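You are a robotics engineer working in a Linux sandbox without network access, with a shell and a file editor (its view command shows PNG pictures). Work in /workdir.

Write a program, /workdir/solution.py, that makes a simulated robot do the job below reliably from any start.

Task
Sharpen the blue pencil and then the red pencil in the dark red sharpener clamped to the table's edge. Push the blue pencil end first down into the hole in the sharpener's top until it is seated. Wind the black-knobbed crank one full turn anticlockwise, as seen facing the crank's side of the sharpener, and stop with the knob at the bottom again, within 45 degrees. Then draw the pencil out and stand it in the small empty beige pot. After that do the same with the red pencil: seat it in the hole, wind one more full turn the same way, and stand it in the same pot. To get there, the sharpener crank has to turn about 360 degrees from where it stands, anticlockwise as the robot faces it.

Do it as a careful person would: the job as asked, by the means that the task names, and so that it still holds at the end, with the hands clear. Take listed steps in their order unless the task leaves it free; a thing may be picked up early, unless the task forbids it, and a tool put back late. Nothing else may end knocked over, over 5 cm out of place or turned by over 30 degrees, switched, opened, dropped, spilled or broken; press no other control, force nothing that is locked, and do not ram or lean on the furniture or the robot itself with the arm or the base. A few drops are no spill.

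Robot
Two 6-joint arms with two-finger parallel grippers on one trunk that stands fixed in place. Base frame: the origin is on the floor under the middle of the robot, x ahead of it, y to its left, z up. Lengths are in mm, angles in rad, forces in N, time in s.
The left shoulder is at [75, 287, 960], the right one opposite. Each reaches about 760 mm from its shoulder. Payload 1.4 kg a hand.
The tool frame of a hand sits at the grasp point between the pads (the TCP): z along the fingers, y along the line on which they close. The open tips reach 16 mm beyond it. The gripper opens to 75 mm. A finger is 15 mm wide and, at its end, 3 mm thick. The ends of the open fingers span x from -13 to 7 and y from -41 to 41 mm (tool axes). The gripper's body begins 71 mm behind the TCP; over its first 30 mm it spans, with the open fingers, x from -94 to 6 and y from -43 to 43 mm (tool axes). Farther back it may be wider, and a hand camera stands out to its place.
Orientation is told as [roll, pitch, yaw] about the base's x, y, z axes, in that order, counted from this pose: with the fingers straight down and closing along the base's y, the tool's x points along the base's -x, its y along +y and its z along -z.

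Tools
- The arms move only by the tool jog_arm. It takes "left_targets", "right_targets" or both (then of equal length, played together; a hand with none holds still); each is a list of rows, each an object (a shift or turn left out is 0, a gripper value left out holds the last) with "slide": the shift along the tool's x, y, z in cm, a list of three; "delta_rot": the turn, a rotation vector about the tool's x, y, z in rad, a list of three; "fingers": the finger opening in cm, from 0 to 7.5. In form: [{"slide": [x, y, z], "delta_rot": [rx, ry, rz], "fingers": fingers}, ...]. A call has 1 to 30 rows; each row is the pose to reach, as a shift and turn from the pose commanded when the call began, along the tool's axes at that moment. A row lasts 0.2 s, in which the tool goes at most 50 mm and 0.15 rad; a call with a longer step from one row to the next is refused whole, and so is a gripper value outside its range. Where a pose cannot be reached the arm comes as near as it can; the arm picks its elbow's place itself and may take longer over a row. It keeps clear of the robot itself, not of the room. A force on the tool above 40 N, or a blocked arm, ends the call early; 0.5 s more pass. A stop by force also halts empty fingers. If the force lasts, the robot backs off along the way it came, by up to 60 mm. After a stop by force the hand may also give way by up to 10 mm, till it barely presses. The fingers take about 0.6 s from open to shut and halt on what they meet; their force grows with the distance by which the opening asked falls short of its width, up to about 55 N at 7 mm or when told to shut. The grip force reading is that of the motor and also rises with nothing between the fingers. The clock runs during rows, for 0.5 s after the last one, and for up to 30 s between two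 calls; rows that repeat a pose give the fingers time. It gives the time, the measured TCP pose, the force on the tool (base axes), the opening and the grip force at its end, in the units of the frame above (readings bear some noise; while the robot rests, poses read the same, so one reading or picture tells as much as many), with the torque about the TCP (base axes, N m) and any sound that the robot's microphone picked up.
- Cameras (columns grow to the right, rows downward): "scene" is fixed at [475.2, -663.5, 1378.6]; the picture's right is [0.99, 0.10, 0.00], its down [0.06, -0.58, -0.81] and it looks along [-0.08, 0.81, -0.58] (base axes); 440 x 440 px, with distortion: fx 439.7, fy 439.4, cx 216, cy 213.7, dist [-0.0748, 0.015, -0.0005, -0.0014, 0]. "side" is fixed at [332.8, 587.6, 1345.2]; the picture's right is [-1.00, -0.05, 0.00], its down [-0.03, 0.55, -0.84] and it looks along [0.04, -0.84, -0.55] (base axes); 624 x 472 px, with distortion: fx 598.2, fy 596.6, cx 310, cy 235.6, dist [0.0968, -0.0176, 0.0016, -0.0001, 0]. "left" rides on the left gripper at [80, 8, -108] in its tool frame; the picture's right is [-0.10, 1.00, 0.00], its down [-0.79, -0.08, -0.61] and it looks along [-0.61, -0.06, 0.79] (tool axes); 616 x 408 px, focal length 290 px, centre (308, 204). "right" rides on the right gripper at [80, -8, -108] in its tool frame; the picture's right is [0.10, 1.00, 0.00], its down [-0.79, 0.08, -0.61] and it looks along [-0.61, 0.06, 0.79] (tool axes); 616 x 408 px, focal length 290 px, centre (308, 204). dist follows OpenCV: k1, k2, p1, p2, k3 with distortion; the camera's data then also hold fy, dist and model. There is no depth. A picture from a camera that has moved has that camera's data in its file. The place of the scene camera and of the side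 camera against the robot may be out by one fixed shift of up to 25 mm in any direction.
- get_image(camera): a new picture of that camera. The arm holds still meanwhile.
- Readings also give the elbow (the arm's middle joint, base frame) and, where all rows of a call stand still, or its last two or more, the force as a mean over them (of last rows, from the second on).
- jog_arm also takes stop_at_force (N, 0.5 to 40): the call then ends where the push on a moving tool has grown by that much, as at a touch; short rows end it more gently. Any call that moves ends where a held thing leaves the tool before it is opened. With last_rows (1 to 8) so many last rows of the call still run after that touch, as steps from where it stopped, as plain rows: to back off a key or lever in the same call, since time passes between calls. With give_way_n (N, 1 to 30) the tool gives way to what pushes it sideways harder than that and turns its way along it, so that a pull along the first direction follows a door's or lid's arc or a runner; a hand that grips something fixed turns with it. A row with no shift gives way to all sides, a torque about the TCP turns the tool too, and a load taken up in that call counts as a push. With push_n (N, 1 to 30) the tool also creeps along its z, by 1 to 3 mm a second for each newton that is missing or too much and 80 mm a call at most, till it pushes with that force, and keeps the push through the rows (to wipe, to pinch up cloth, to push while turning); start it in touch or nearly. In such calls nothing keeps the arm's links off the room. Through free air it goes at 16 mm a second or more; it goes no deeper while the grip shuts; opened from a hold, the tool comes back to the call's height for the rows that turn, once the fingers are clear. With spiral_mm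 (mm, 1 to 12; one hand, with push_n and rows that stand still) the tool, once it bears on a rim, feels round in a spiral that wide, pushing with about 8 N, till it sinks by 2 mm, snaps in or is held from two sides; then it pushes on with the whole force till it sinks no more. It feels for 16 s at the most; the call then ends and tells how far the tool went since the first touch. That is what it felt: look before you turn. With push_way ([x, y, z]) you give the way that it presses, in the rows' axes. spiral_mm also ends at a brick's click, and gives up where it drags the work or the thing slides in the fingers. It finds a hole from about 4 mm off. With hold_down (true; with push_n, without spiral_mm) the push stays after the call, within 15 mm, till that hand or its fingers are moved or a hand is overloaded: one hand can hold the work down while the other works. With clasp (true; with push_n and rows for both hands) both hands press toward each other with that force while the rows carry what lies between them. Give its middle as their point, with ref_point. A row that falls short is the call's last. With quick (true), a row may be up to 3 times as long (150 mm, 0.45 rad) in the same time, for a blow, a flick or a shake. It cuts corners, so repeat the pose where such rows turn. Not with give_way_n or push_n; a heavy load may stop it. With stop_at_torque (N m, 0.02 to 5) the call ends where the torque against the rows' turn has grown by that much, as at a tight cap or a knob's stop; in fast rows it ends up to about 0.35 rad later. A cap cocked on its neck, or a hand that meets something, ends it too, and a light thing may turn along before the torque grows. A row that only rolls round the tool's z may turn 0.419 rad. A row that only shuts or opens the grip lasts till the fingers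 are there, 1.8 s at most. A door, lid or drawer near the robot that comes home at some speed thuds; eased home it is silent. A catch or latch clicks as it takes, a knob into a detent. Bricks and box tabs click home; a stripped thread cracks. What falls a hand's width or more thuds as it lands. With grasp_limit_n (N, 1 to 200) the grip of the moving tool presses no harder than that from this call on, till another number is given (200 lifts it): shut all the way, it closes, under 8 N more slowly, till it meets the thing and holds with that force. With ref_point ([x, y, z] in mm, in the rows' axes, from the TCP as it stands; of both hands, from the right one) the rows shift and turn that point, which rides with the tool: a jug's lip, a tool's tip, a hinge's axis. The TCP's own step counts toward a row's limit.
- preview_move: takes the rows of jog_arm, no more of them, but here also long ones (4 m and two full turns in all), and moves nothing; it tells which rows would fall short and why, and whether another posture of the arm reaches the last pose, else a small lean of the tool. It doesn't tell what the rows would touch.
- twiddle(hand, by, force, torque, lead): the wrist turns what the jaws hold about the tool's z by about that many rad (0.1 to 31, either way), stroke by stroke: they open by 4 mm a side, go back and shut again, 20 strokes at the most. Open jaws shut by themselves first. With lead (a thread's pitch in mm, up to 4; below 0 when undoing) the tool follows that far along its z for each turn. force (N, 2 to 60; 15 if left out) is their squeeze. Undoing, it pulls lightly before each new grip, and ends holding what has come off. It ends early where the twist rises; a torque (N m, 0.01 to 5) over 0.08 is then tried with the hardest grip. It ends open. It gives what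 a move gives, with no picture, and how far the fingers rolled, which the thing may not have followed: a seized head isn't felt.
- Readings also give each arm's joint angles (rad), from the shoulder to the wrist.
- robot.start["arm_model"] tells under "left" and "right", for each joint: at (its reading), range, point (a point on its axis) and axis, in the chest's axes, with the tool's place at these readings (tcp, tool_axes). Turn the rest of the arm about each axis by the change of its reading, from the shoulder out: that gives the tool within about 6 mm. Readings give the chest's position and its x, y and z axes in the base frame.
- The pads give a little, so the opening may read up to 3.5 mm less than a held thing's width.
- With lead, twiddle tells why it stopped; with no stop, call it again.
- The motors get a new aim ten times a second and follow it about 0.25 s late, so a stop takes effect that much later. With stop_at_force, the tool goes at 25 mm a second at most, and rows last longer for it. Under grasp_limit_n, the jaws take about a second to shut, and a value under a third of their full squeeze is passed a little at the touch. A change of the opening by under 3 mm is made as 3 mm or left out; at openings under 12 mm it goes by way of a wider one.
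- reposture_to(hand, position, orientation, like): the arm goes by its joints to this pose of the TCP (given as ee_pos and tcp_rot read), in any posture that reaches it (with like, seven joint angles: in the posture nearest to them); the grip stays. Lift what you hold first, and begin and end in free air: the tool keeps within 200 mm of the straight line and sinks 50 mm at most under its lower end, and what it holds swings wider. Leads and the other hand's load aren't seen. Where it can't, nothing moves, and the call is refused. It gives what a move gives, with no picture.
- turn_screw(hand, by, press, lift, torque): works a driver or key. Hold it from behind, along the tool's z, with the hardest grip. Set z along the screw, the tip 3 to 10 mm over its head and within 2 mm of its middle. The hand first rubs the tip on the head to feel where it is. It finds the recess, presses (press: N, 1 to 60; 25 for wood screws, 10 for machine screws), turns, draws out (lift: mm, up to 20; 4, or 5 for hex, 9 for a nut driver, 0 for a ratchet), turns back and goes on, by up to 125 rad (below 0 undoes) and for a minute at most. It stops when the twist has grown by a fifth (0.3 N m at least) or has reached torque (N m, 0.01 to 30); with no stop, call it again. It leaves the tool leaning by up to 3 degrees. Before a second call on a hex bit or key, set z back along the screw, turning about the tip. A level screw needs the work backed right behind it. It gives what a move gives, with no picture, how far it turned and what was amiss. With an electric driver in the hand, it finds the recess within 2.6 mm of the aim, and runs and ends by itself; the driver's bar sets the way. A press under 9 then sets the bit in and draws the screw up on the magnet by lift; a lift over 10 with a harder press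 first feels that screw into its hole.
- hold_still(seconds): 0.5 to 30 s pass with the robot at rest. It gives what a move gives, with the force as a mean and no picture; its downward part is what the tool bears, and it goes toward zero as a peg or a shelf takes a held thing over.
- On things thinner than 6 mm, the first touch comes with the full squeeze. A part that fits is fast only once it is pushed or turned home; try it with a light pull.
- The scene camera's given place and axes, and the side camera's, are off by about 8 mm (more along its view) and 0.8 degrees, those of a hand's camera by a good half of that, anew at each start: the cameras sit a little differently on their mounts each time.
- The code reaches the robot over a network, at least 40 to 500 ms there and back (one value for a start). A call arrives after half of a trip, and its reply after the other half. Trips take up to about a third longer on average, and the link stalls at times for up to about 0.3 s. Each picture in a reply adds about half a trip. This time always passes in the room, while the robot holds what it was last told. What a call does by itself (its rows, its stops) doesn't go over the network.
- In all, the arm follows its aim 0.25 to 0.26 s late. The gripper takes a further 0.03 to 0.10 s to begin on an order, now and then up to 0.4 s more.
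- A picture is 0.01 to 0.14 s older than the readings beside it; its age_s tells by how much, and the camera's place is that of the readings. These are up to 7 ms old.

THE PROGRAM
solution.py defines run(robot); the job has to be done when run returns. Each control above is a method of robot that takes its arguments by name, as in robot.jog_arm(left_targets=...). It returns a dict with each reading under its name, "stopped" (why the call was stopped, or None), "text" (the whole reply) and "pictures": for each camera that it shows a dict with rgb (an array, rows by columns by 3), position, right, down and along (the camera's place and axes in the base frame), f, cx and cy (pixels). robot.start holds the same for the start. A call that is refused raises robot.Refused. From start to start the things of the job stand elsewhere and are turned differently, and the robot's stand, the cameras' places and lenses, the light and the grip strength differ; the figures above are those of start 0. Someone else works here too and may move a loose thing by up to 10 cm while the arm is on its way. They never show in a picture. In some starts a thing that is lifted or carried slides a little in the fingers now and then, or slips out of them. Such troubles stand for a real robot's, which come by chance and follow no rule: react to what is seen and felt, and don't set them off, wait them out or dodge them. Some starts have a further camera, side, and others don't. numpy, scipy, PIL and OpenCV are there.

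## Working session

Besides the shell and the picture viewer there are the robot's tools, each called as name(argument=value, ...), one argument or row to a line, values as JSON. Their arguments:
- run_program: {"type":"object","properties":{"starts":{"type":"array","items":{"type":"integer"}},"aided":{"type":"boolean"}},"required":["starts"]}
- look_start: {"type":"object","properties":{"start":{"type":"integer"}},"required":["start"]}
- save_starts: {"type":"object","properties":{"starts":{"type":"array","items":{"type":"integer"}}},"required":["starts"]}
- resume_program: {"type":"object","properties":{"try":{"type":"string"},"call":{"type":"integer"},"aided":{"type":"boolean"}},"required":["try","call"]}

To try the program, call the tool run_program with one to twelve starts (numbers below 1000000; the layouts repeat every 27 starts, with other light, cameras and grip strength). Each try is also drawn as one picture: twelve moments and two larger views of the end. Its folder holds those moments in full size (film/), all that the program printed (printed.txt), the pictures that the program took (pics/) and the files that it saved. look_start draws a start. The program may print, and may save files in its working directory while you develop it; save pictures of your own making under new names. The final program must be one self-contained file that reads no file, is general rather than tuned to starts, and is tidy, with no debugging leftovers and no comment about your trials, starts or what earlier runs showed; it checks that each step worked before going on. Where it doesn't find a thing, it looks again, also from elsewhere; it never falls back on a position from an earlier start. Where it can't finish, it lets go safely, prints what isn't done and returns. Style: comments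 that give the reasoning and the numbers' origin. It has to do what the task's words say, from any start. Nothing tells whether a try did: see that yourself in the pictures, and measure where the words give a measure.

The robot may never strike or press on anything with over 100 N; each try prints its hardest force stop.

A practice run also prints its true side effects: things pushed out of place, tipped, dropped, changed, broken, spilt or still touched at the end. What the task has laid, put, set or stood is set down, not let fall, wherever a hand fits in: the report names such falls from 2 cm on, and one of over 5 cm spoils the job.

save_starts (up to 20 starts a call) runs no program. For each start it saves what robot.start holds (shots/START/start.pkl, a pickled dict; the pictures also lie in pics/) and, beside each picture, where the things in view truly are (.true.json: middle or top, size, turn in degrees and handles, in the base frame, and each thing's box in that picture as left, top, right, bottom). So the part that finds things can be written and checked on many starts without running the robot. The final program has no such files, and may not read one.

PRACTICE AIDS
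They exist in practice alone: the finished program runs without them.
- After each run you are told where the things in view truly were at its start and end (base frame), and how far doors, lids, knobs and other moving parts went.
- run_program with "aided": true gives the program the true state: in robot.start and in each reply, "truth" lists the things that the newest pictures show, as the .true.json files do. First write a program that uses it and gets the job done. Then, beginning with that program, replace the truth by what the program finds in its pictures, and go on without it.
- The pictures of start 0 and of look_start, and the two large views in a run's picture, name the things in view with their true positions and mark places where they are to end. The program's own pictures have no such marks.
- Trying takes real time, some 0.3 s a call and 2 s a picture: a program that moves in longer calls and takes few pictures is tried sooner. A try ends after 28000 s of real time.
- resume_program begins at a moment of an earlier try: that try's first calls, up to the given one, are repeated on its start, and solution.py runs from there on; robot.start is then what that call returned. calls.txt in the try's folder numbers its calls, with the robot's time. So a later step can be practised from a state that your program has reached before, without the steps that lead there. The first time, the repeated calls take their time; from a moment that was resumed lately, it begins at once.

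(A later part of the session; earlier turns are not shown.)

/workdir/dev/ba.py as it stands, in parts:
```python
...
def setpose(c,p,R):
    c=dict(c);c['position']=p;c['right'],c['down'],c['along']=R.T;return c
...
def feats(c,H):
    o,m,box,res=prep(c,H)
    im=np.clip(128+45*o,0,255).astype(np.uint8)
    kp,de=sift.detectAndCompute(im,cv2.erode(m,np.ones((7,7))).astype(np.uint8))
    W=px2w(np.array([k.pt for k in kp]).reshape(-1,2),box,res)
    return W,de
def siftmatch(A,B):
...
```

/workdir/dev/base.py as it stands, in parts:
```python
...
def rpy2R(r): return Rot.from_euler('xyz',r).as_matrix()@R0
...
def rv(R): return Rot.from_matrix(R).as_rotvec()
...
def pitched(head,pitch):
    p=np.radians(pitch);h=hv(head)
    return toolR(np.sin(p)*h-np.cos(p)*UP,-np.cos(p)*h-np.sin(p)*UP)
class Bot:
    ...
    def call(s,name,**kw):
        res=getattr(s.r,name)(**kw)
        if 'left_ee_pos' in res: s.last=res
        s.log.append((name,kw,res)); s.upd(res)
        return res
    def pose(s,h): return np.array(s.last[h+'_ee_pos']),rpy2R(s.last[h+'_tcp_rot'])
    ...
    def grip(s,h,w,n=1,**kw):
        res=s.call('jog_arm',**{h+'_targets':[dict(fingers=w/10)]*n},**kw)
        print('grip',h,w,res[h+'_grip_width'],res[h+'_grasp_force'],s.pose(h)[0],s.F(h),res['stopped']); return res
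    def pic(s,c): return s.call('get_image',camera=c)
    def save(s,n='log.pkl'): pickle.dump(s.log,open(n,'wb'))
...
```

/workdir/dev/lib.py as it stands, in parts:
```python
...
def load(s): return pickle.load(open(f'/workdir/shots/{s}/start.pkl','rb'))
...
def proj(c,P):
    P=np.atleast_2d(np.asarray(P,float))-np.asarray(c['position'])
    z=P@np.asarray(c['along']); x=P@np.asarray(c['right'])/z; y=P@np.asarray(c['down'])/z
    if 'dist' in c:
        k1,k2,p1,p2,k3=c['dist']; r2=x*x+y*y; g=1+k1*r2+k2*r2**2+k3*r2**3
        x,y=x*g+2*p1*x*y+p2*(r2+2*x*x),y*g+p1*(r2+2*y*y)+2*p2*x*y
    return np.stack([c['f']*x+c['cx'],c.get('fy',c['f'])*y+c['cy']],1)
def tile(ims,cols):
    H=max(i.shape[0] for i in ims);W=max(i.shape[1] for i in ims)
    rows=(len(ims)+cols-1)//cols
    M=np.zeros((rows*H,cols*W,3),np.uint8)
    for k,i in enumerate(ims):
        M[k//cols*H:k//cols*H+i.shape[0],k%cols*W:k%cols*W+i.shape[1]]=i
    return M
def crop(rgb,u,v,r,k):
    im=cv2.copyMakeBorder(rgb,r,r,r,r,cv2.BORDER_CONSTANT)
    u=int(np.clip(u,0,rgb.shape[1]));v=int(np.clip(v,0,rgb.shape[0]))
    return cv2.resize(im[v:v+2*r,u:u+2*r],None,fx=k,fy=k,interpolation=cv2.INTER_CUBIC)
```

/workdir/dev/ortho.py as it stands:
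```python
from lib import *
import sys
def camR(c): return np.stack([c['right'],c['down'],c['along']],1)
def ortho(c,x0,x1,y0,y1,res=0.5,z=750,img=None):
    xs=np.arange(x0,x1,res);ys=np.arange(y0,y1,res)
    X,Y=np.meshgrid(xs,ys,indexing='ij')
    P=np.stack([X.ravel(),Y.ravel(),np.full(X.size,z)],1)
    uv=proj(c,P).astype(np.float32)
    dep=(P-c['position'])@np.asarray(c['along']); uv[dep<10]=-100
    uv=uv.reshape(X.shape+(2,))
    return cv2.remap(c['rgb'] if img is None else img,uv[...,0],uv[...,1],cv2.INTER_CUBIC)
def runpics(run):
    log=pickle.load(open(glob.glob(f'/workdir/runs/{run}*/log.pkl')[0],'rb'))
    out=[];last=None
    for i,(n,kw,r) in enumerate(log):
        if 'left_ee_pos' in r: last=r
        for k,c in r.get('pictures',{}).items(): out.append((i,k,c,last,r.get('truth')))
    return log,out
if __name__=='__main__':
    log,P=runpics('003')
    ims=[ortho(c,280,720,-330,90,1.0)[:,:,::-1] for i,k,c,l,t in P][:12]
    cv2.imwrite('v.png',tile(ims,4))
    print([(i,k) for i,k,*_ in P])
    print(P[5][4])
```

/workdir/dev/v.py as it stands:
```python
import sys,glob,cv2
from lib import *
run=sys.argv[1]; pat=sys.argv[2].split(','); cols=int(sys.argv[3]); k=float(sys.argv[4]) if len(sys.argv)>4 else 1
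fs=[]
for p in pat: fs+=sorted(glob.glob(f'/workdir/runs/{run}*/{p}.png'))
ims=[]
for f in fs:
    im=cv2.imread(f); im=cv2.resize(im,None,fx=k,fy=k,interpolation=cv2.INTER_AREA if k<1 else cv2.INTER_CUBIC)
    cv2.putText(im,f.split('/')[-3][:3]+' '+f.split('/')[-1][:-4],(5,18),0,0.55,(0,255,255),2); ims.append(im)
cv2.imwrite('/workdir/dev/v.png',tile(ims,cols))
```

View /workdir/dev/v.png

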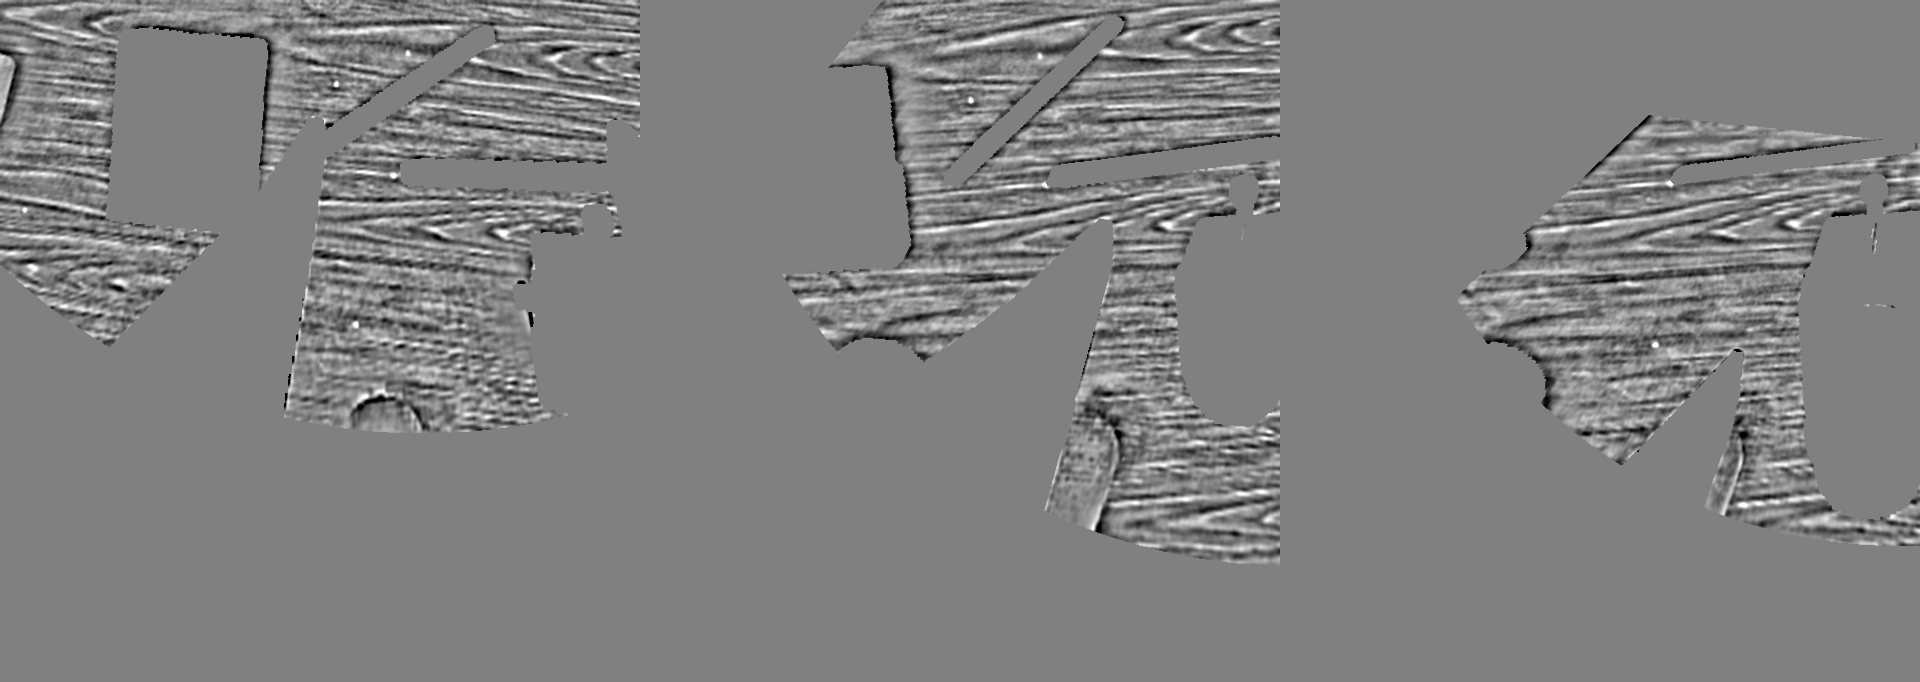

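```bash
cd /workdir/dev; cat > ba2.py <<'E'
from ba import *
from scipy.sparse import lil_matrix
def rays(c,W):
    v=(W-c['position'])@camR(c); return v/v[:,2:3]
def hit(p,R,v):
    d=v@R.T; return p[:2]+d[:,:2]*((750-p[2])/d[:,2])[:,None]
def solve(cams,M,prior,iters=12):
    "cams: list of dict; M: list (a,b,va,vb); prior: list (p,R)"
    n=len(cams); P=[np.array(c['position'],float) for c in cams]; Rs=[camR(c) for c in cams]
    for it in range(iters):
        A=np.zeros((6*n,6*n));g=np.zeros(6*n);tot=[]
        for a,b,va,vb in M:
            out=[]
            for i,v in((a,va),(b,vb)):
                d=v@Rs[i].T; t=(750-P[i][2])/d[:,2]; w=P[i][:2]+d[:,:2]*t[:,None]
                B=np.zeros((len(v),2,3));B[:,0,0]=B[:,1,1]=1;B[:,:,2]=-d[:,:2]/d[:,2:3]
                r=d*t[:,None]; S=np.zeros((len(v),3,3));S[:,0,1]=r[:,2];S[:,0,2]=-r[:,1];S[:,1,0]=-r[:,2];S[:,1,2]=r[:,0];S[:,2,0]=r[:,1];S[:,2,1]=-r[:,0]
                C=(B@B.transpose(0,2,1))*((t/cams[i]['f']*0.5)**2)[:,None,None]
                out.append((w,np.concatenate([B,B@S],2),C))
            e=out[0][0]-out[1][0];C=out[0][2]+out[1][2]+0.1**2*np.eye(2)
            Wt=np.linalg.inv(C);m2=np.einsum('ni,nij,nj->n',e,Wt,e);Wt*=(1/(1+m2/(4 if it>3 else 400)))[:,None,None]
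            J=np.concatenate([out[0][1],-out[1][1]],2)
            idx=np.r_[6*a:6*a+6,6*b:6*b+6]
            A[np.ix_(idx,idx)]+=np.einsum('nia,nij,njb->ab',J,Wt,J,optimize=True);g[idx]+=np.einsum('nia,nij,nj->a',J,Wt,e,optimize=True);tot.append(np.sqrt(m2))
        # gauge is fixed by keeping the mean height, so that shrinking cannot lower the cost
        for i in range(n):
            w=np.r_[[1/10**2]*3,[1/0.05**2]*3];e=np.r_[P[i]-prior[i][0],Rot.from_matrix(Rs[i]@prior[i][1].T).as_rotvec()]
            A[6*i:6*i+6,6*i:6*i+6]+=np.diag(w);g[6*i:6*i+6]+=w*e
        u=np.zeros(6*n);u[2::6]=1/n;A+=1e4*np.outer(u,u);g+=1e4*u*np.mean([P[i][2]-prior[i][0][2] for i in range(n)])
        dx=-np.linalg.solve(A,g).reshape(n,6)
        for i in range(n): P[i]=P[i]+dx[i,:3];Rs[i]=Rot.from_rotvec(dx[i,3:]).as_matrix()@Rs[i]
    return [setpose(c,p,R) for c,p,R in zip(cams,P,Rs)],np.median(np.concatenate(tot))
def orth(c):
    u,_,v=np.linalg.svd(camR(c));return setpose(c,np.array(c['position'],float),u@v)
def bundle(cams,H,rounds=2):
    cams=[orth(c) for c in cams];prior=[(c['position'],camR(c)) for c in cams]
    for r in range(rounds):
        F=[feats(c,H) for c in cams];M=[]
        for a,b in itertools.combinations(range(len(cams)),2):
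            m=siftmatch(F[a],F[b])
            if m is not None and len(m[0])>=20: M.append((a,b,rays(cams[a],m[0]),rays(cams[b],m[1])))
        cams,med=solve(cams,M,prior);print('pairs',len(M),'med',med)
    return cams
if __name__=='__main__':
    log,P=runpics('003'); H=np.array([530,25])
    cams=bundle([p[2] for p in P],H)
    pickle.dump(cams,open('cams003.pkl','wb'))
    for (i,k,c,l,t),c2 in zip(P,cams):
        w=np.degrees(Rot.from_matrix(camR(c2)@camR(c).T).as_rotvec())
        print(i,k,c2['position']-c['position'],w,np.array(l.get(k+'_joint angles',[])))
    ims=[ortho(c,280,720,-330,90,1.0)[:,:,::-1] for c in cams][:12]
    cv2.imwrite('v.png',tile(ims,4))
E
time python3 ba2.py
```

```text
pairs 156 med 0.7822132627519394
pairs 157 med 0.7905818545278555
0 scene [19.85 -0.82 13.7 ] [-0.74  0.01  0.61] []
0 right [ -7.1  -10.5    3.63] [-1.04 -1.    6.56] [0.68 0.12 0.   1.53 1.48 1.58 0.68]
0 left [ -3.85   2.4  -10.23] [ 0.29 -1.89 -1.73] [0.68 0.12 0.   1.53 1.49 1.57 0.68]
0 side [-15.63   7.04  18.47] [-0.06  0.31  1.16] []
4 left [ -1.11   4.2  -10.24] [ 0.56 -1.86 -1.85] [0.59 0.64 0.   0.95 1.53 1.57 0.59]
7 left [ -0.61   4.28 -10.11] [ 0.52 -1.83 -1.87] [0.58 0.68 0.   0.91 1.53 1.57 0.47]
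10 left [ 0.88  3.79 -9.79] [ 0.48 -1.81 -1.9 ] [0.56 0.79 0.   0.8  1.53 1.57 0.29]
13 left [ 1.55 -1.65 -4.23] [ 0.89 -2.44 -1.55] [ 0.41  0.73  0.    1.21  0.93  1.37 -0.6 ]
16 left [ 4.62  9.23 -5.4 ] [ 1.57 -1.36 -1.37] [0.62 0.69 0.   1.24 0.93 1.77 0.59]
19 left [ 4.89  4.77 -2.3 ] [ 2.18 -2.07 -1.08] [0.57 0.53 0.   1.73 0.29 1.69 0.18]
22 left [ 1.3  -3.11  0.15] [ 0.94 -3.21 -1.05] [ 0.35  0.7   0.    1.42  0.6   1.12 -0.77]
26 right [-6.86 -7.43  3.25] [-1.12 -0.87  6.45] [0.59 0.62 0.   0.98 1.53 1.57 0.59]
29 right [-6.27 -7.07  2.94] [-1.19 -0.89  6.39] [0.59 0.66 0.   0.93 1.53 1.57 0.52]
32 right [-4.69 -4.75  2.55] [-1.33 -0.95  6.5 ] [0.59 0.79 0.   0.8  1.53 1.57 0.36]
35 right [7.79 3.   2.31] [-1.74 -1.98  6.09] [ 0.51  0.84  0.    1.02  1.    1.4  -0.52]
38 right [-9.9  -6.18  1.55] [-2.48 -0.57  5.99] [0.71 0.85 0.   0.95 1.07 1.79 0.68]
41 right [-4.79 -4.76  1.18] [-3.45 -1.25  5.49] [0.67 0.64 0.   1.54 0.38 1.75 0.26]
44 right [9.62 4.44 1.19] [-1.81 -3.04  5.17] [ 0.45  0.76  0.    1.3   0.61  1.16 -0.67]
65 right [10.3   3.13  1.28] [-1.91 -3.    4.97] [ 0.46  0.78  0.    1.3   0.61  1.16 -0.67]
real	0m52.771s
user	1m37.760s
sys	0m0.919s
```

```bash
cd /workdir/dev; cat > fit1.py <<'E'
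from ba2 import *
log,P=runpics('003');cams=pickle.load(open('cams003.pkl','rb'))
st=log[0][2];K={s:Kin(st,s) for s in('left','right')}
D=[]
for (i,k,c,l,t),c2 in zip(P,cams):
    if k in K:
        q=np.array(l[k+'_joint angles'])[[0,1,3,4,5,6]]
        p,R=K[k].fk(q);pr=np.array(l[k+'_ee_pos']);Rr=rpy2R(l[k+'_tcp_rot'])
        D.append((k,q,orth(c),c2))
        if i<8: print(k,'fk-read',p-pr,np.degrees(Rot.from_matrix(R@Rr.T).as_rotvec()),'cam in tool',Rr.T@(c['position']-pr),(Rr.T@camR(c)).T.round(3).tolist())
def res(x,sag,pr=False):
    out=[];G=Rot.from_euler('z',x[2]).as_matrix()
    for k,q,c,c2 in D:
        y=x[4:22] if k=='left' else x[22:40]
        p,R,Pj,Aj=K[k].fk(q,True)
        com=p-R[:,2]*130-R[:,0]*44
        tau=np.einsum('ij,ij->i',np.cross(com-Pj,[0,0,-1.]),Aj)/300
        p2,R2=K[k].fk(q+y[:6]+sag*y[12:18]*tau)
        cp=R.T@(c['position']-p)+y[6:9];cR=Rot.from_rotvec(y[9:12]).as_matrix()@R.T@camR(c)
        pp=p2+R2@cp;RR=R2@cR
        tp=G@((c2['position']-[400,0,750])*(1+x[3]))+[400+x[0],x[1],750];tR=G@camR(c2)
        e=np.r_[tp-pp,np.degrees(Rot.from_matrix(tR@RR.T).as_rotvec())]
        if pr: print(k,e)
        out.append(e/np.r_[[1]*3,[0.2]*3])
    s=np.r_[[0.06]*6,[4]*3,[0.01]*3,[0.02]*6]
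    return np.r_[np.concatenate(out),x[4:22]/s,x[22:40]/s]
for sag in(0,1):
    r=least_squares(res,np.zeros(40),args=(sag,));res(r.x,sag,True);x=r.x
    print(x[:2],np.degrees(x[2]),x[3]*100)
    for y in(x[4:22],x[22:40]): print(np.degrees(y[:6]),y[6:9],np.degrees(y[9:12]),np.degrees(y[12:]))
E
python3 fit1.py
```

```text
right fk-read [ 0.14 -0.05  0.54] [0.01 0.03 0.  ] cam in tool [  78.83   -7.6  -107.91] [[0.099, 0.995, -0.002], [-0.786, 0.077, -0.613], [-0.61, 0.062, 0.79]]
left fk-read [-0.26  0.31  0.54] [ 0.06 -0.1   0.01] cam in tool [  80.28    8.68 -107.9 ] [[-0.096, 0.995, -0.002], [-0.786, -0.077, -0.613], [-0.61, -0.057, 0.79]]
left fk-read [-0.54  0.19 -0.02] [ 0.02  0.14 -0.05] cam in tool [  80.31    8.79 -107.7 ] [[-0.097, 0.995, -0.001], [-0.787, -0.077, -0.612], [-0.609, -0.058, 0.791]]
left fk-read [-0.25  0.07  0.1 ] [ 0.04 -0.04 -0.05] cam in tool [  79.79    8.96 -107.61] [[-0.096, 0.995, -0.002], [-0.786, -0.077, -0.614], [-0.611, -0.057, 0.79]]
right [-1.29  1.46 -0.54  0.07 -0.24 -0.03]
left [-1.21 -1.27 -0.66 -0.04 -0.16  0.25]
left [-0.65 -1.74 -0.5   0.07 -0.14  0.12]
left [-0.7  -1.11 -0.58  0.01 -0.09  0.09]
left [ 0.02 -0.92 -0.42 -0.03 -0.06  0.06]
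left [ 0.48 -0.29  0.24 -0.03  0.05 -0.07]
left [1.16 2.64 0.92 0.14 0.3  0.08]
left [ 0.17  1.51  0.03  0.26  0.14 -0.34]
left [ 0.72 -0.08  1.27 -0.09 -0.03 -0.14]
right [ 0.31 -0.12  0.56  0.08 -0.16 -0.14]
right [-0.16  0.06  0.27  0.04 -0.14 -0.18]
right [-0.51  1.5   0.01 -0.07 -0.14 -0.05]
right [ 0.28  1.21 -0.59  0.01  0.03  0.11]
right [ 0.85 -1.71  0.98 -0.05  0.22  0.03]
right [-0.77 -0.75  0.39 -0.3   0.29  0.41]
right [ 0.24  0.47 -0.6   0.04 -0.04 -0.01]
right [ 1.04 -0.85 -0.26 -0.12 -0.   -0.25]
[ 6.45 -5.14] -1.7029649892478835 -0.8591941701585128
[ 0.54 -0.01  0.17 -1.22  1.05 -3.1 ] [-7.56  0.09  9.06] [-0.13 -0.23  0.06] [-0.  0. -0. -0.  0. -0.]
[ 0.69  0.62 -0.73 -0.    1.2  -4.18] [ 3.09 -2.12 -2.32] [ 0.2   0.09 -0.04] [0. 0. 0. 0. 0. 0.]
right [-1.24  1.63 -0.62 -0.05 -0.11 -0.04]
left [-1.38 -1.08 -0.43 -0.01 -0.13  0.25]
left [-0.59 -1.66 -0.45  0.1  -0.1   0.12]
left [-0.62 -1.07 -0.53  0.04 -0.04  0.09]
left [ 0.11 -0.95 -0.4   0.    0.01  0.06]
left [ 0.38 -0.34  0.14 -0.01  0.08 -0.07]
left [1.25 2.61 0.71 0.09 0.24 0.07]
left [ 0.25  1.38 -0.02  0.15 -0.   -0.35]
left [ 0.61  0.01  1.24 -0.07 -0.06 -0.15]
right [ 0.28 -0.23  0.34  0.02 -0.08 -0.14]
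right [-0.18 -0.03  0.08 -0.   -0.06 -0.19]
right [-0.57  1.43 -0.11 -0.11 -0.04 -0.06]
right [ 0.21  1.19 -0.42  0.01  0.08  0.12]
right [ 0.8  -1.65  0.86  0.03  0.08  0.05]
right [-0.71 -0.5   0.4  -0.15  0.11  0.42]
right [ 0.32  0.3  -0.33  0.05 -0.07  0.03]
right [ 1.09 -1.03 -0.04 -0.11 -0.03 -0.22]
[ 5.71 -5.34] -1.7506821400072554 -0.6811662249037935
[ 0.58 -0.03  0.02 -1.14  0.97 -3.11] [-6.93  0.15  9.37] [-0.22 -0.23  0.06] [-0.   -0.02  0.01  1.35 -0.19 -0.  ]
[ 0.67  0.09 -1.33  0.03  1.05 -4.16] [ 3.67 -2.04 -1.78] [ 0.4   0.12 -0.04] [0.   0.24 0.64 1.26 0.35 0.  ]
```

```bash
cd /workdir; cat > dev/e2.py <<'E'
def run(robot):
    b=Bot(robot)
    rng=np.random.default_rng(1)
    C={h:list(b.pose(h)) for h in('left','right')}
    def cgo(T):
        n=1
        for h,(p,R) in T.items():
            n=max(n,int(np.ceil(np.linalg.norm(p-C[h][0])/30)),int(np.ceil(np.linalg.norm(rv(C[h][1].T@R))/0.1)))
        kw={}
        for h,(p,R) in T.items():
            d=C[h][1].T@(p-C[h][0]);w=rv(C[h][1].T@R)
            kw[h+'_targets']=[dict(slide=list(d*k/n/10),delta_rot=list(w*k/n)) for k in range(1,n+1)]
            C[h]=[p,R]
        r=b.call('jog_arm',**kw); r['C']={h:tuple(C[h]) for h in C}
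        if r['stopped']: print(r['stopped'])
    try:
        for pitch,c in((10,[380,150,900]),(85,[520,150,980])):
            for sc in(30,30,30,30,30,30,8,8,8,8,8,3,3,3,3):
                T={}
                for h,sg in(('left',1),('right',-1)):
                    T[h]=(np.array(c)*[1,sg,1]+rng.uniform(-1,1,3)*sc,Rot.from_rotvec(rng.uniform(-1,1,3)*sc/200).as_matrix()@pitched(-15*sg,pitch))
                cgo(T)
            r=b.call('hold_still',seconds=2); r['C']={h:tuple(C[h]) for h in C}
        if abs(b.last['clock'])>0 and robot.start['pictures']['scene']['f']>439.6 and robot.start['pictures']['scene']['f']<439.8:
            cgo({'left':(np.array([330,250,1000.]),pitched(-45,30)),'right':(np.array([480,-80,950.]),pitched(45,90))})
            b.pic('left');b.pic('side');b.pic('scene')
            b.grip('right',7);b.pic('left');b.pic('right')
            cgo({'left':(np.array([380,120,930.]),pitched(-70,40)),'right':(np.array([380,-80,900.]),pitched(20,0))})
            b.pic('left');b.pic('side');b.pic('scene');b.grip('right',75);b.pic('left')
    finally: b.save()
E
cat dev/base.py dev/e2.py > solution.py
```

```text
(no output)
```

run_program(
  starts=[0,1,2],
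)

```text
start 0: the program ran to its end; ended at 63 s after 45 calls; force stops 0; side effects: none; picture: runs/004_start0/film.png
truly, at the start (base frame, mm): new colour pencil middle [449.0, -34.0, 753.0], turned -146.0 degrees; sharpener hole top [530.0, 25.0, 812.0], turned 180.0 degrees; sharpener crank middle [474.0, 25.0, 780.0], turned to 0.0 degrees (shut -7200.0, open 7200.0); brush pot middle [675.0, -122.0, 790.0], turned -64.0 degrees; new colour pencil middle [394.0, -133.0, 753.0], turned -59.0 degrees; ink pad lid middle [400.0, -300.0, 760.0], turned to 180.0 degrees (shut 0.0, open 180.0); shavings drawer middle [530.0, 19.0, 763.0], slid to 0.0 (shut 0.0, open 50.0); ink pad middle [475.0, -300.0, 756.0], turned 180.0 degrees; glue pump middle [620.0, -294.0, 916.0], slid to -0.0 (shut 0.0, open 13.0)
truly, at the end (base frame, mm): new colour pencil middle [449.0, -34.0, 753.0], turned -146.0 degrees; sharpener hole top [530.0, 25.0, 812.0], turned 180.0 degrees; sharpener crank middle [474.0, 25.0, 780.0], turned to 0.0 degrees (shut -7200.0, open 7200.0); brush pot middle [675.0, -122.0, 790.0], turned -64.0 degrees; new colour pencil middle [394.0, -133.0, 753.0], turned -59.0 degrees; shavings drawer middle [530.0, 19.0, 763.0], slid to 0.0 (shut 0.0, open 50.0); ink pad lid middle [400.0, -300.0, 760.0], turned to 180.0 degrees (shut 0.0, open 180.0); ink pad middle [475.0, -300.0, 756.0], turned 180.0 degrees; glue pump middle [620.0, -294.0, 916.0], slid to -0.0 (shut 0.0, open 13.0); glue pump bottle middle [620.0, -280.0, 817.0], turned 0.0 degrees; sponge middle [420.0, -500.0, 766.0]
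truly, parts that move: sharpener crank turns from -7200 (shut) to 7200 (open) degrees: 0 at the start, 0 to 0 on the way, 0 at the end; ink pad lid turns from 0 (shut) to 180 (open) degrees: 180 at the start, 180 to 180 on the way, 180 at the end; shavings drawer slides from 0 (shut) to 50 (open) mm: 0 at the start, 0 to 0 on the way, 0 at the end; glue pump slides from 0 (shut) to 13 (open) mm: -0 at the start, -0 to -0 on the way, -0 at the end
grip right 7 7.7 0.0 [479.2 -79.7 950.6] [-0.9 -0.1  1.4] None
grip right 75 74.9 0.0 [382.2 -80.7 901.8] [-2.7 -1.9  0. ] None

start 1: the program ran to its end; ended at 43 s after 32 calls; force stops 0; side effects: none; picture: runs/004_start1/film.png
truly, at the start (base frame, mm): new colour pencil middle [449.0, 66.0, 753.0], turned -146.0 degrees; sharpener hole top [530.0, 125.0, 812.0], turned 180.0 degrees; sharpener crank middle [474.0, 125.0, 780.0], turned to 0.0 degrees (shut -7200.0, open 7200.0); brush pot middle [678.0, 41.0, 790.0], turned -1.0 degrees; new colour pencil middle [394.0, -33.0, 753.0], turned -59.0 degrees; ink pad lid middle [400.0, -200.0, 760.0], turned to 180.0 degrees (shut 0.0, open 180.0); shavings drawer middle [530.0, 119.0, 763.0], slid to 0.0 (shut 0.0, open 50.0); ink pad middle [475.0, -200.0, 756.0], turned 180.0 degrees; glue pump middle [620.0, -194.0, 916.0], slid to -0.0 (shut 0.0, open 13.0); glue pump bottle middle [620.0, -180.0, 817.0], turned 0.0 degrees; sponge middle [420.0, -400.0, 766.0]
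truly, at the end (base frame, mm): new colour pencil middle [449.0, 66.0, 753.0], turned -146.0 degrees; sharpener hole top [530.0, 125.0, 812.0], turned 180.0 degrees; sharpener crank middle [474.0, 125.0, 780.0], turned to 0.0 degrees (shut -7200.0, open 7200.0); brush pot middle [678.0, 41.0, 790.0], turned -1.0 degrees; new colour pencil middle [394.0, -33.0, 753.0], turned -59.0 degrees; glue pump middle [620.0, -194.0, 916.0], slid to -0.0 (shut 0.0, open 13.0); glue pump bottle middle [620.0, -180.0, 817.0], turned 0.0 degrees; shavings drawer middle [530.0, 119.0, 763.0], slid to 0.0 (shut 0.0, open 50.0); ink pad middle [475.0, -200.0, 756.0], turned 180.0 degrees; ink pad lid middle [400.0, -200.0, 760.0], turned to 180.0 degrees (shut 0.0, open 180.0); sponge middle [420.0, -400.0, 766.0]; rubber stamp middle [630.0, -420.0, 788.0], turned -170.0 degrees; craft dryer middle [830.0, -30.0, 777.0], turned 180.0 degrees; rinsing jar middle [860.0, -210.0, 797.0], turned 180.0 degrees; dryer switch middle [855.0, -30.0, 808.0], slid to 0.0 (shut 0.0, open 9.0); plywood offcut middle [735.0, -400.0, 751.0], turned -94.0 degrees
truly, parts that move: sharpener crank turns from -7200 (shut) to 7200 (open) degrees: 0 at the start, 0 to 0 on the way, 0 at the end; ink pad lid turns from 0 (shut) to 180 (open) degrees: 180 at the start, 180 to 180 on the way, 180 at the end; shavings drawer slides from 0 (shut) to 50 (open) mm: 0 at the start, 0 to 0 on the way, 0 at the end; glue pump slides from 0 (shut) to 13 (open) mm: -0 at the start, -0 to -0 on the way, -0 at the end; dryer switch slides from 0 (shut) to 9 (open) mm: 0 at the start, 0 to 0 on the way, 0 at the end

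start 2: the program ran to its end; ended at 38 s after 32 calls; force stops 0; side effects: none; picture: runs/004_start2/film.png
truly, at the start (base frame, mm): new colour pencil middle [399.0, 16.0, 753.0], turned -146.0 degrees; sharpener hole top [480.0, 75.0, 812.0], turned 180.0 degrees; sharpener crank middle [424.0, 75.0, 780.0], turned to 0.0 degrees (shut -7200.0, open 7200.0); brush pot middle [576.0, 7.0, 790.0], turned -122.0 degrees; new colour pencil middle [344.0, -83.0, 753.0], turned -59.0 degrees; ink pad lid middle [350.0, -250.0, 760.0], turned to 180.0 degrees (shut 0.0, open 180.0); shavings drawer middle [480.0, 69.0, 763.0], slid to 0.0 (shut 0.0, open 50.0); ink pad middle [425.0, -250.0, 756.0], turned 180.0 degrees; glue pump middle [570.0, -244.0, 916.0], slid to -0.0 (shut 0.0, open 13.0); glue pump bottle middle [570.0, -230.0, 817.0], turned 0.0 degrees
truly, at the end (base frame, mm): new colour pencil middle [399.0, 16.0, 753.0], turned -146.0 degrees; sharpener hole top [480.0, 75.0, 812.0], turned 180.0 degrees; sharpener crank middle [424.0, 75.0, 780.0], turned to 0.0 degrees (shut -7200.0, open 7200.0); brush pot middle [576.0, 7.0, 790.0], turned -122.0 degrees; new colour pencil middle [344.0, -83.0, 753.0], turned -59.0 degrees; glue pump middle [570.0, -244.0, 916.0], slid to -0.0 (shut 0.0, open 13.0); glue pump bottle middle [570.0, -230.0, 817.0], turned 0.0 degrees; shavings drawer middle [480.0, 69.0, 763.0], slid to 0.0 (shut 0.0, open 50.0); ink pad middle [425.0, -250.0, 756.0], turned 180.0 degrees; ink pad lid middle [350.0, -250.0, 760.0], turned to 180.0 degrees (shut 0.0, open 180.0); dryer switch middle [805.0, -80.0, 808.0], slid to 0.0 (shut 0.0, open 9.0); craft dryer middle [780.0, -80.0, 777.0],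 turned 180.0 degrees; rinsing jar middle [810.0, -260.0, 797.0], turned 180.0 degrees; rubber stamp middle [580.0, -470.0, 788.0], turned -170.0 degrees; sponge middle [370.0, -450.0, 766.0]; plywood offcut middle [685.0, -450.0, 751.0], turned -94.0 degrees
truly, parts that move: sharpener crank turns from -7200 (shut) to 7200 (open) degrees: 0 at the start, 0 to 0 on the way, 0 at the end; ink pad lid turns from 0 (shut) to 180 (open) degrees: 180 at the start, 180 to 180 on the way, 180 at the end; shavings drawer slides from 0 (shut) to 50 (open) mm: 0 at the start, 0 to 0 on the way, 0 at the end; glue pump slides from 0 (shut) to 13 (open) mm: -0 at the start, -0 to -0 on the way, -0 at the end; dryer switch slides from 0 (shut) to 9 (open) mm: 0 at the start, 0 to 0 on the way, 0 at the end
```

```bash
cd /workdir/dev; cat > fr.py <<'E'
from lib import *; from kin import *
np.set_printoptions(precision=1,suppress=True,linewidth=170)
for s in(0,1,2):
    log=pickle.load(open(f'/workdir/runs/004_start{s}/log.pkl','rb'));st=log[0][2]
    for h in('left','right'):
        K=Kin(st,h);qp=K.at;qmp=K.at;E=[];D=[]
        for n,kw,r in log[1:33]:
            qm=np.array(r[h+'_joint angles'])[[0,1,3,4,5,6]]
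            qm,_=K.ik(np.array(r[h+'_ee_pos']),rpy2R(r[h+'_tcp_rot']),qm)
            qc,e=K.ik(*r['C'][h],qm)
            if s==0 and h=='right': print(n[:4],(qc-qp)*1e3,(qm-qc)*1e3,np.array(r[h+'_ee_pos'])-r['C'][h][0],r[h+'_wrist_force'])
            E.append(qm-qc);D.append(qc-qp);qp=qc
        E=np.array(E)*1e3;D=np.array(D)*1e3
        print(s,h,'pos',np.array([E[D[:,j]>30,j].mean() for j in range(6)]),'neg',np.array([E[D[:,j]<-30,j].mean() for j in range(6)]),'sd',np.array([E[D[:,j]>30,j].std() for j in range(6)]))
E
python3 fr.py; python3 v.py 004_start0 "pics/0[3-9]*left,pics/0[3-9]*right,pics/0[3-9]*side" 3
```

```text
0 left pos [ -3.9 -13.2  -4.5  -6.5  -4.2  -7. ] neg [ 3.   9.2 11.5  8.   4.9  7.6] sd [2.6 5.1 5.3 4.3 3.2 3.1]
jog_ [-242.2  408.9  -76.1 -369.8  119.  -527.7] [  6.6 -10.4   3.5  11.2  -3.7   9.7] [-4.2  1.8  3.1] [-8.4, -2.3, -2.8]
jog_ [  12.3 -254.5  302.2 -157.9  -54.8 -118.6] [ 0.7  6.9 -8.6  5.2  4.6  7.4] [ 1.   0.3 -0. ] [5.9, 2.4, 2.8]
jog_ [-117.9   48.4  -31.6  -27.1 -166.8  -72.1] [ 8.4 -8.8 11.   7.9  6.6  9.9] [-5.4  0.4  0.2] [-5.8, -0.9, -0.9]
jog_ [ 56.   11.1 -70.1  51.5 102.3  89.3] [-2.  -8.2  8.2 -5.8 -3.8 -4.9] [-0.5 -0.5  0.7] [-4.1, -2.7, -0.7]
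jog_ [ -73.1  -36.8   55.4   51.3 -131.5   29.6] [  6.1  15.4 -10.7  -3.1   6.6  -3.4] [ 2.7  1.7 -2.5] [5.1, 1.4, 0.4]
jog_ [ 115.5 -141.4  191.1 -273.4   77.2  111.9] [-3.4  8.  -6.5  8.1 -8.7 -7. ] [-0.3 -0.2 -0.9] [4.8, 1.7, 0.5]
jog_ [  10.6  246.3 -268.6  205.4   92.9    6.3] [ -0.4 -14.5  10.7  -5.6  -4.1  -2.6] [-1.1 -0.1  2.3] [-4.7, -3.3, -1.1]
jog_ [ -8.3 -47.3  83.2 -65.7  30.2 -30.8] [ 3.7 16.7 -7.2 10.2 -9.1  7.4] [-2.5  2.3 -3.8] [5.1, 2.5, 1.0]
jog_ [ -1.8  22.9 -59.   46.  -30.7  21.8] [ 2.9 -2.5 -1.5  1.2  1.7 -7.6] [0.  0.5 1.2] [-5.9, -2.5, -1.9]
jog_ [-20.3  -9.7  42.  -27.6 -16.3 -39. ] [ 3.2  5.2 -9.3  6.3  7.   6.9] [0.8 0.6 0.5] [-0.7, 1.7, -0.7]
jog_ [ 23.1 -47.8  71.2 -45.   21.3   9.9] [-10.9  12.5  -5.5   5.6  -9.7  -5.2] [ 0.5 -2.4 -2.7] [5.9, 1.9, 0.8]
jog_ [ -4.8  30.5 -45.3  14.9 -13.5  14.9] [ -7.1 -12.4   6.9   0.1  -0.3  -8.9] [-0.1 -3.2  2.4] [-5.0, -2.7, -1.2]
jog_ [ -6.7  -2.9  -1.2  -3.5 -12.9 -22.8] [  0.9 -10.6   8.4  -0.5   8.4   3.2] [-1.3 -1.6  1.4] [-2.0, -1.3, 0.7]
jog_ [ 12.2   7.3 -15.7  22.6  12.2   3.8] [-6.7 -4.2  3.4 -1.7 -3.2 -0.6] [ 0.4 -1.9  0.6] [-2.5, -2.3, -0.6]
jog_ [ -7.6   8.4   1.1   4.4 -10.   14. ] [-0.2 -5.4 -1.3 -0.6  5.9 -5.6] [ 1.3 -0.8  2.1] [-3.3, -1.7, -0.4]
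hold [ 0. -0.  0. -0.  0.  0.] [ 0.1 -6.6  0.4 -3.   6.3 -5.4] [ 1.4 -0.7  2.1] [-3.5, -1.9, -0.7]
jog_ [ -183.1  -186.7   492.9 -1551.2   -85.5  -125.9] [  4.4 -14.9  -1.2  11.8   0.6   3.3] [-1.9  1.9  5.1] [-0.4, -0.1, 4.2]
jog_ [  52.5 -142.6  229.3  -72.8   67.4  -53.7] [-3.   6.2 -7.6  9.6 -5.6  6.1] [ 1.1  0.1 -1.6] [6.1, 0.6, -0.3]
jog_ [ 123.7   98.    30.5 -235.7  113.9   97.8] [ 1.3 -5.2 -6.5  9.8  2.4 -4.6] [0.7 0.3 2.7] [0.6, -0.7, 3.8]
jog_ [  -2.9  130.9   71.9 -267.7  144.8  -38.3] [  3.4   1.1 -13.9   5.   -5.3   1.8] [2.3 3.8 3.6] [-0.7, -0.4, 4.1]
jog_ [ -20.5  -37.6 -374.8  606.6   -7.7  128.7] [  3.6   9.9  10.3 -11.4   3.4  -6.8] [-1.4  0.5 -6.8] [-1.8, 0.0, -3.5]
jog_ [ -55.  -161.8  268.8 -197.2  -41.7 -106. ] [  5.5   4.7 -12.8  25.3   9.4   9.4] [ 0.7  1.7 -2.4] [3.4, 2.5, -0.7]
jog_ [  14.   115.4    2.1 -163.8  -83.6  -39.8] [ -2.6 -19.4  -0.   14.5   2.    3.3] [-0.8 -1.8  5.5] [-2.7, -1.8, 1.9]
jog_ [-2.8 -3.1  4.4  6.8 -7.9  1.7] [  0.  -12.7  -3.8   6.5   8.8   0.5] [ 0.6 -1.3  5.9] [-0.6, -0.7, 3.0]
jog_ [-32.1  26.  -43.6  46.  -99.2  -4.1] [  8.1 -12.4  12.4  -5.7  11.5  -0.9] [-3.3  0.9  2. ] [-3.1, 0.3, 0.7]
jog_ [ 49.2  23.3  12.7 -89.6 111.2 -14.8] [ -5.9 -12.2   0.1  13.   -9.5   6.9] [-0.4 -1.3  2.6] [-0.5, -0.5, 3.0]
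jog_ [-35.8 -40.4 -42.3 121.5 -63.4 -48.3] [  9.6  18.1   7.6 -11.5  11.5   6.5] [-1.7  2.7 -9. ] [0.1, 1.6, -4.1]
jog_ [  8.7 -19.6  42.   -5.7  25.7  33.8] [  2.2  14.8 -14.   -1.    1.2  -7.3] [ 3.3  1.8 -0.8] [5.9, 2.1, -1.5]
jog_ [ -3.9   6.2   0.3 -27.9 -28.2  -6. ] [  3.4   8.9 -11.2  18.7   7.6  -1. ] [ 1.4  0.8 -3.8] [-1.0, 0.0, 0.8]
jog_ [-2.8  0.6  4.8 -1.7  4.9  9.7] [  6.2   9.  -11.2   6.4   3.6  -6.6] [ 1.6  2.8 -1. ] [1.5, 0.9, -0.8]
jog_ [11.5  4.1 -1.1 -3.  26.2  5.4] [-0.1  2.8 -7.9  9.6 -0.8 -4. ] [ 1.3  0.4 -0.3] [1.1, -0.1, 0.8]
hold [ 0.  0.  0. -0.  0. -0.] [ 0.1  2.8 -7.3  9.  -0.7 -4.2] [ 1.2  0.4 -0.4] [1.3, 0.5, -0.8]
0 right pos [-2.6 -9.9 -8.6 -6.  -5.3 -6.1] neg [ 6.9  8.3  7.7 10.8  6.1  6.5] sd [2.3 6.1 3.6 4.1 3.5 1.1]
1 left pos [-4.4 -9.4 -6.7 -6.  -4.1 -6.4] neg [ 4.  10.6 10.5  9.   4.8  3.9] sd [1.4 2.3 3.1 4.  2.9 2.8]
1 right pos [-3.6 -8.9 -5.8 -8.1 -5.8 -3.4] neg [ 4.2 11.3 11.3  6.6  6.5  4.7] sd [1.  3.7 5.2 2.7 3.3 1.4]
2 left pos [ -5.1 -10.4  -3.8 -10.   -4.9  -5.9] neg [ 4.   8.8 13.3  7.7  6.7  4.2] sd [1.9 3.5 2.9 5.1 2.7 1.8]
2 right pos [ -4.7  -7.9 -10.  -10.3  -7.6  -7. ] neg [ 4.8 11.9  9.5  9.2  6.9  4.6] sd [2.2 3.2 2.2 7.9 2.2 1. ]
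```

View /workdir/dev/v.png

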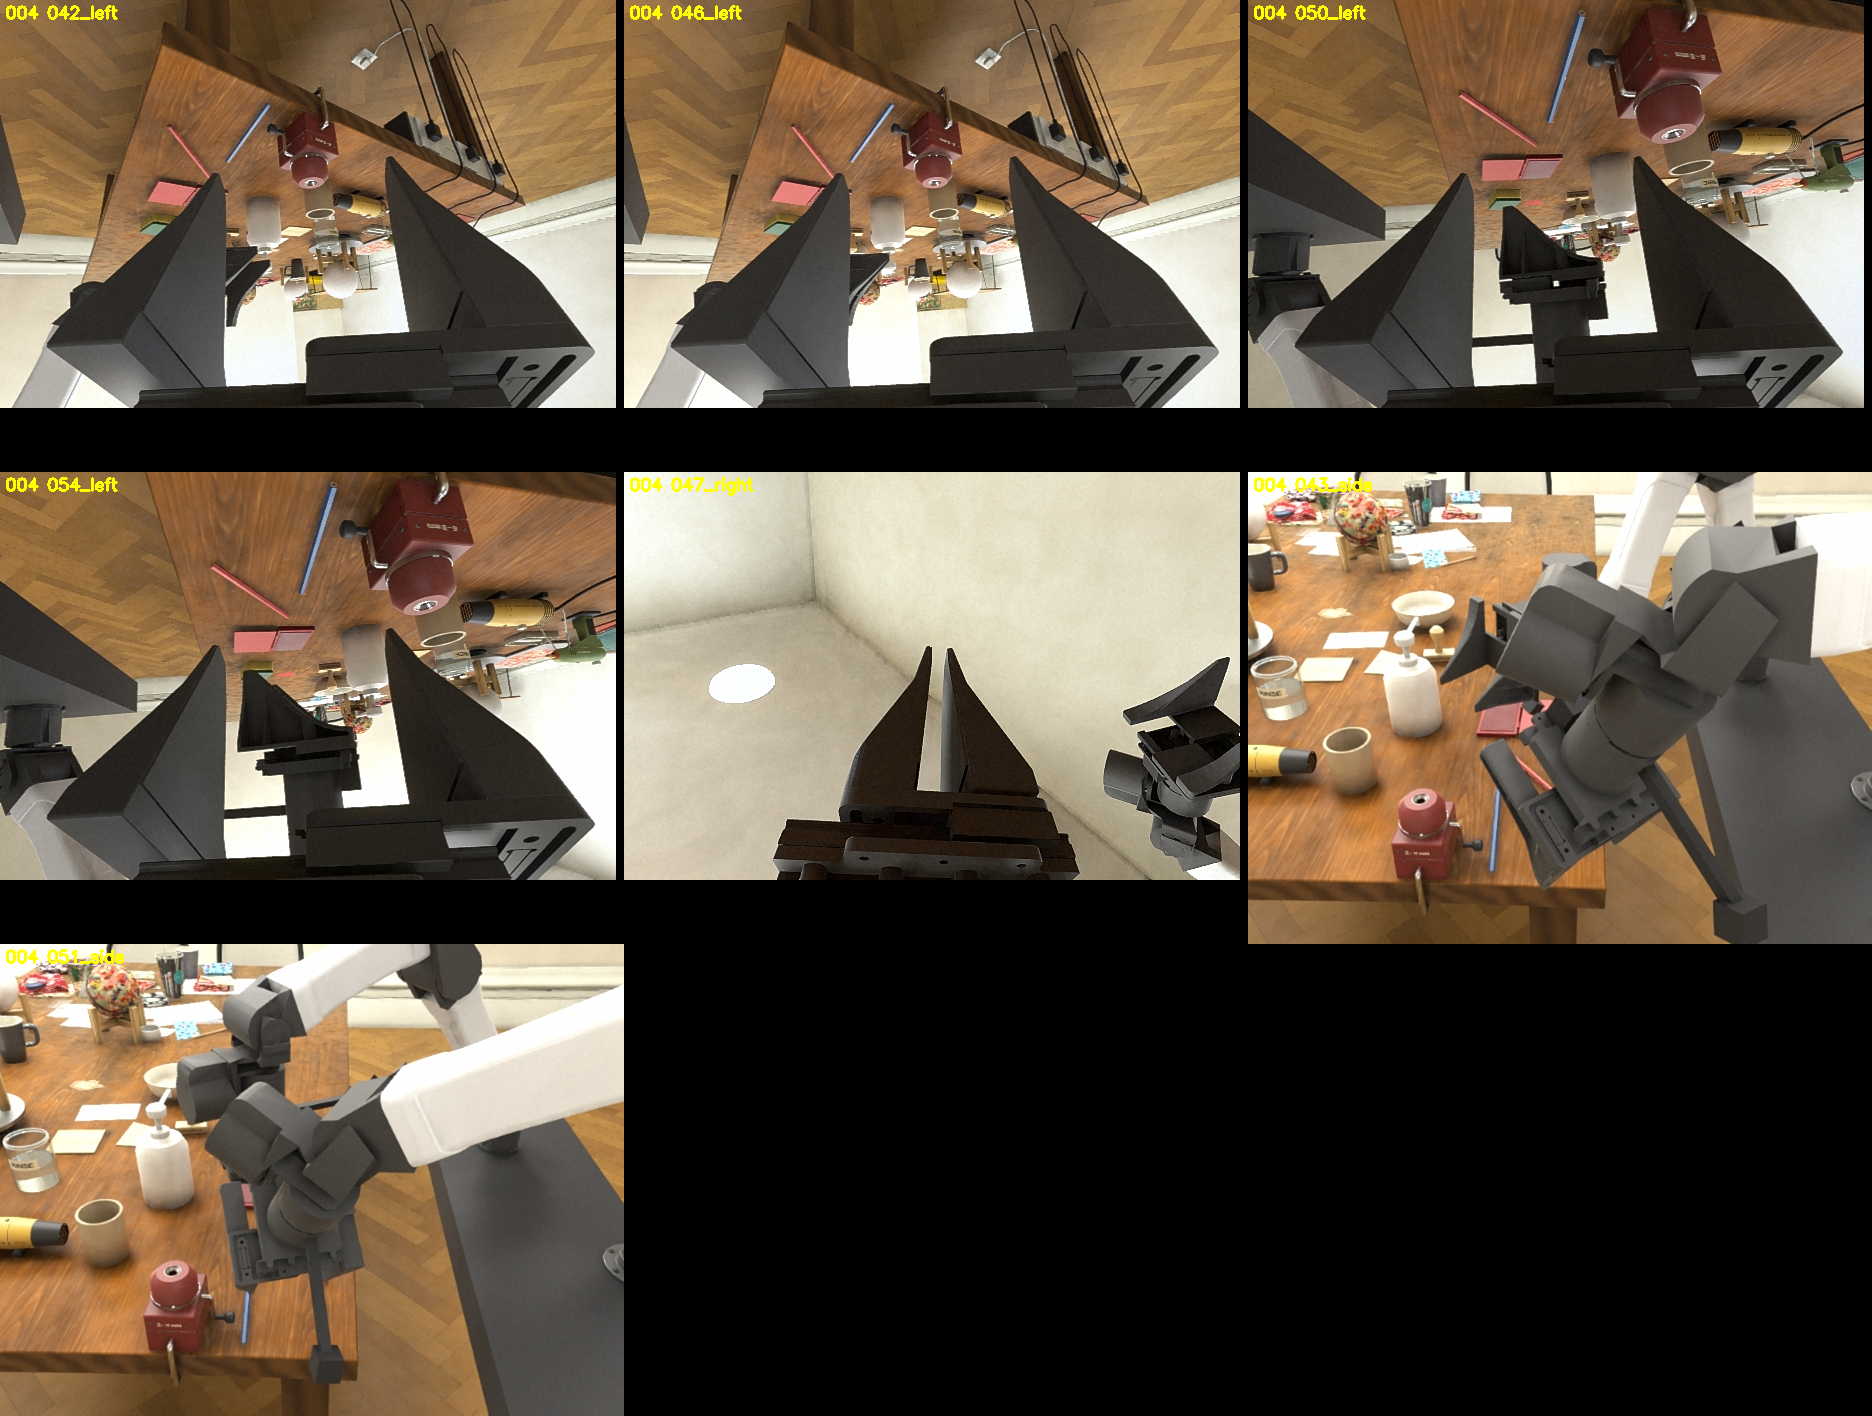

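```bash
cd /workdir/dev; cat > tips.py <<'E'
from lib import *; from kin import *
np.set_printoptions(precision=1,suppress=True,linewidth=170)
ims=[];S=set()
for s in range(40):
    d=load(s)
    for h in('left','right'):
        c=d['pictures'][h];p=np.array(d[h+'_ee_pos']);R=rpy2R(d[h+'_tcp_rot'])
        S.add((c['f'],c['cx'],c['cy'],'dist' in c,c['rgb'].shape))
        if s<12:
            for sg in(-1,1):
                u,v=proj(c,p+R@[6,sg*38.5,16])[0]
                im=crop(c['rgb'],u,v,25,3)[:,:,::-1].copy();cv2.circle(im,(75,75),2,(0,255,0));ims.append(im)
print(S)
print(set((load(s)['pictures'][k]['rgb'].shape,k) for s in range(40) for k in('scene','side')))
cv2.imwrite('v.png',tile(ims,12))
E
python3 tips.py
```

```text
{(289.5, 308.0, 204.0, False, (408, 616, 3))}
{((440, 440, 3), 'scene'), ((472, 624, 3), 'side')}
```

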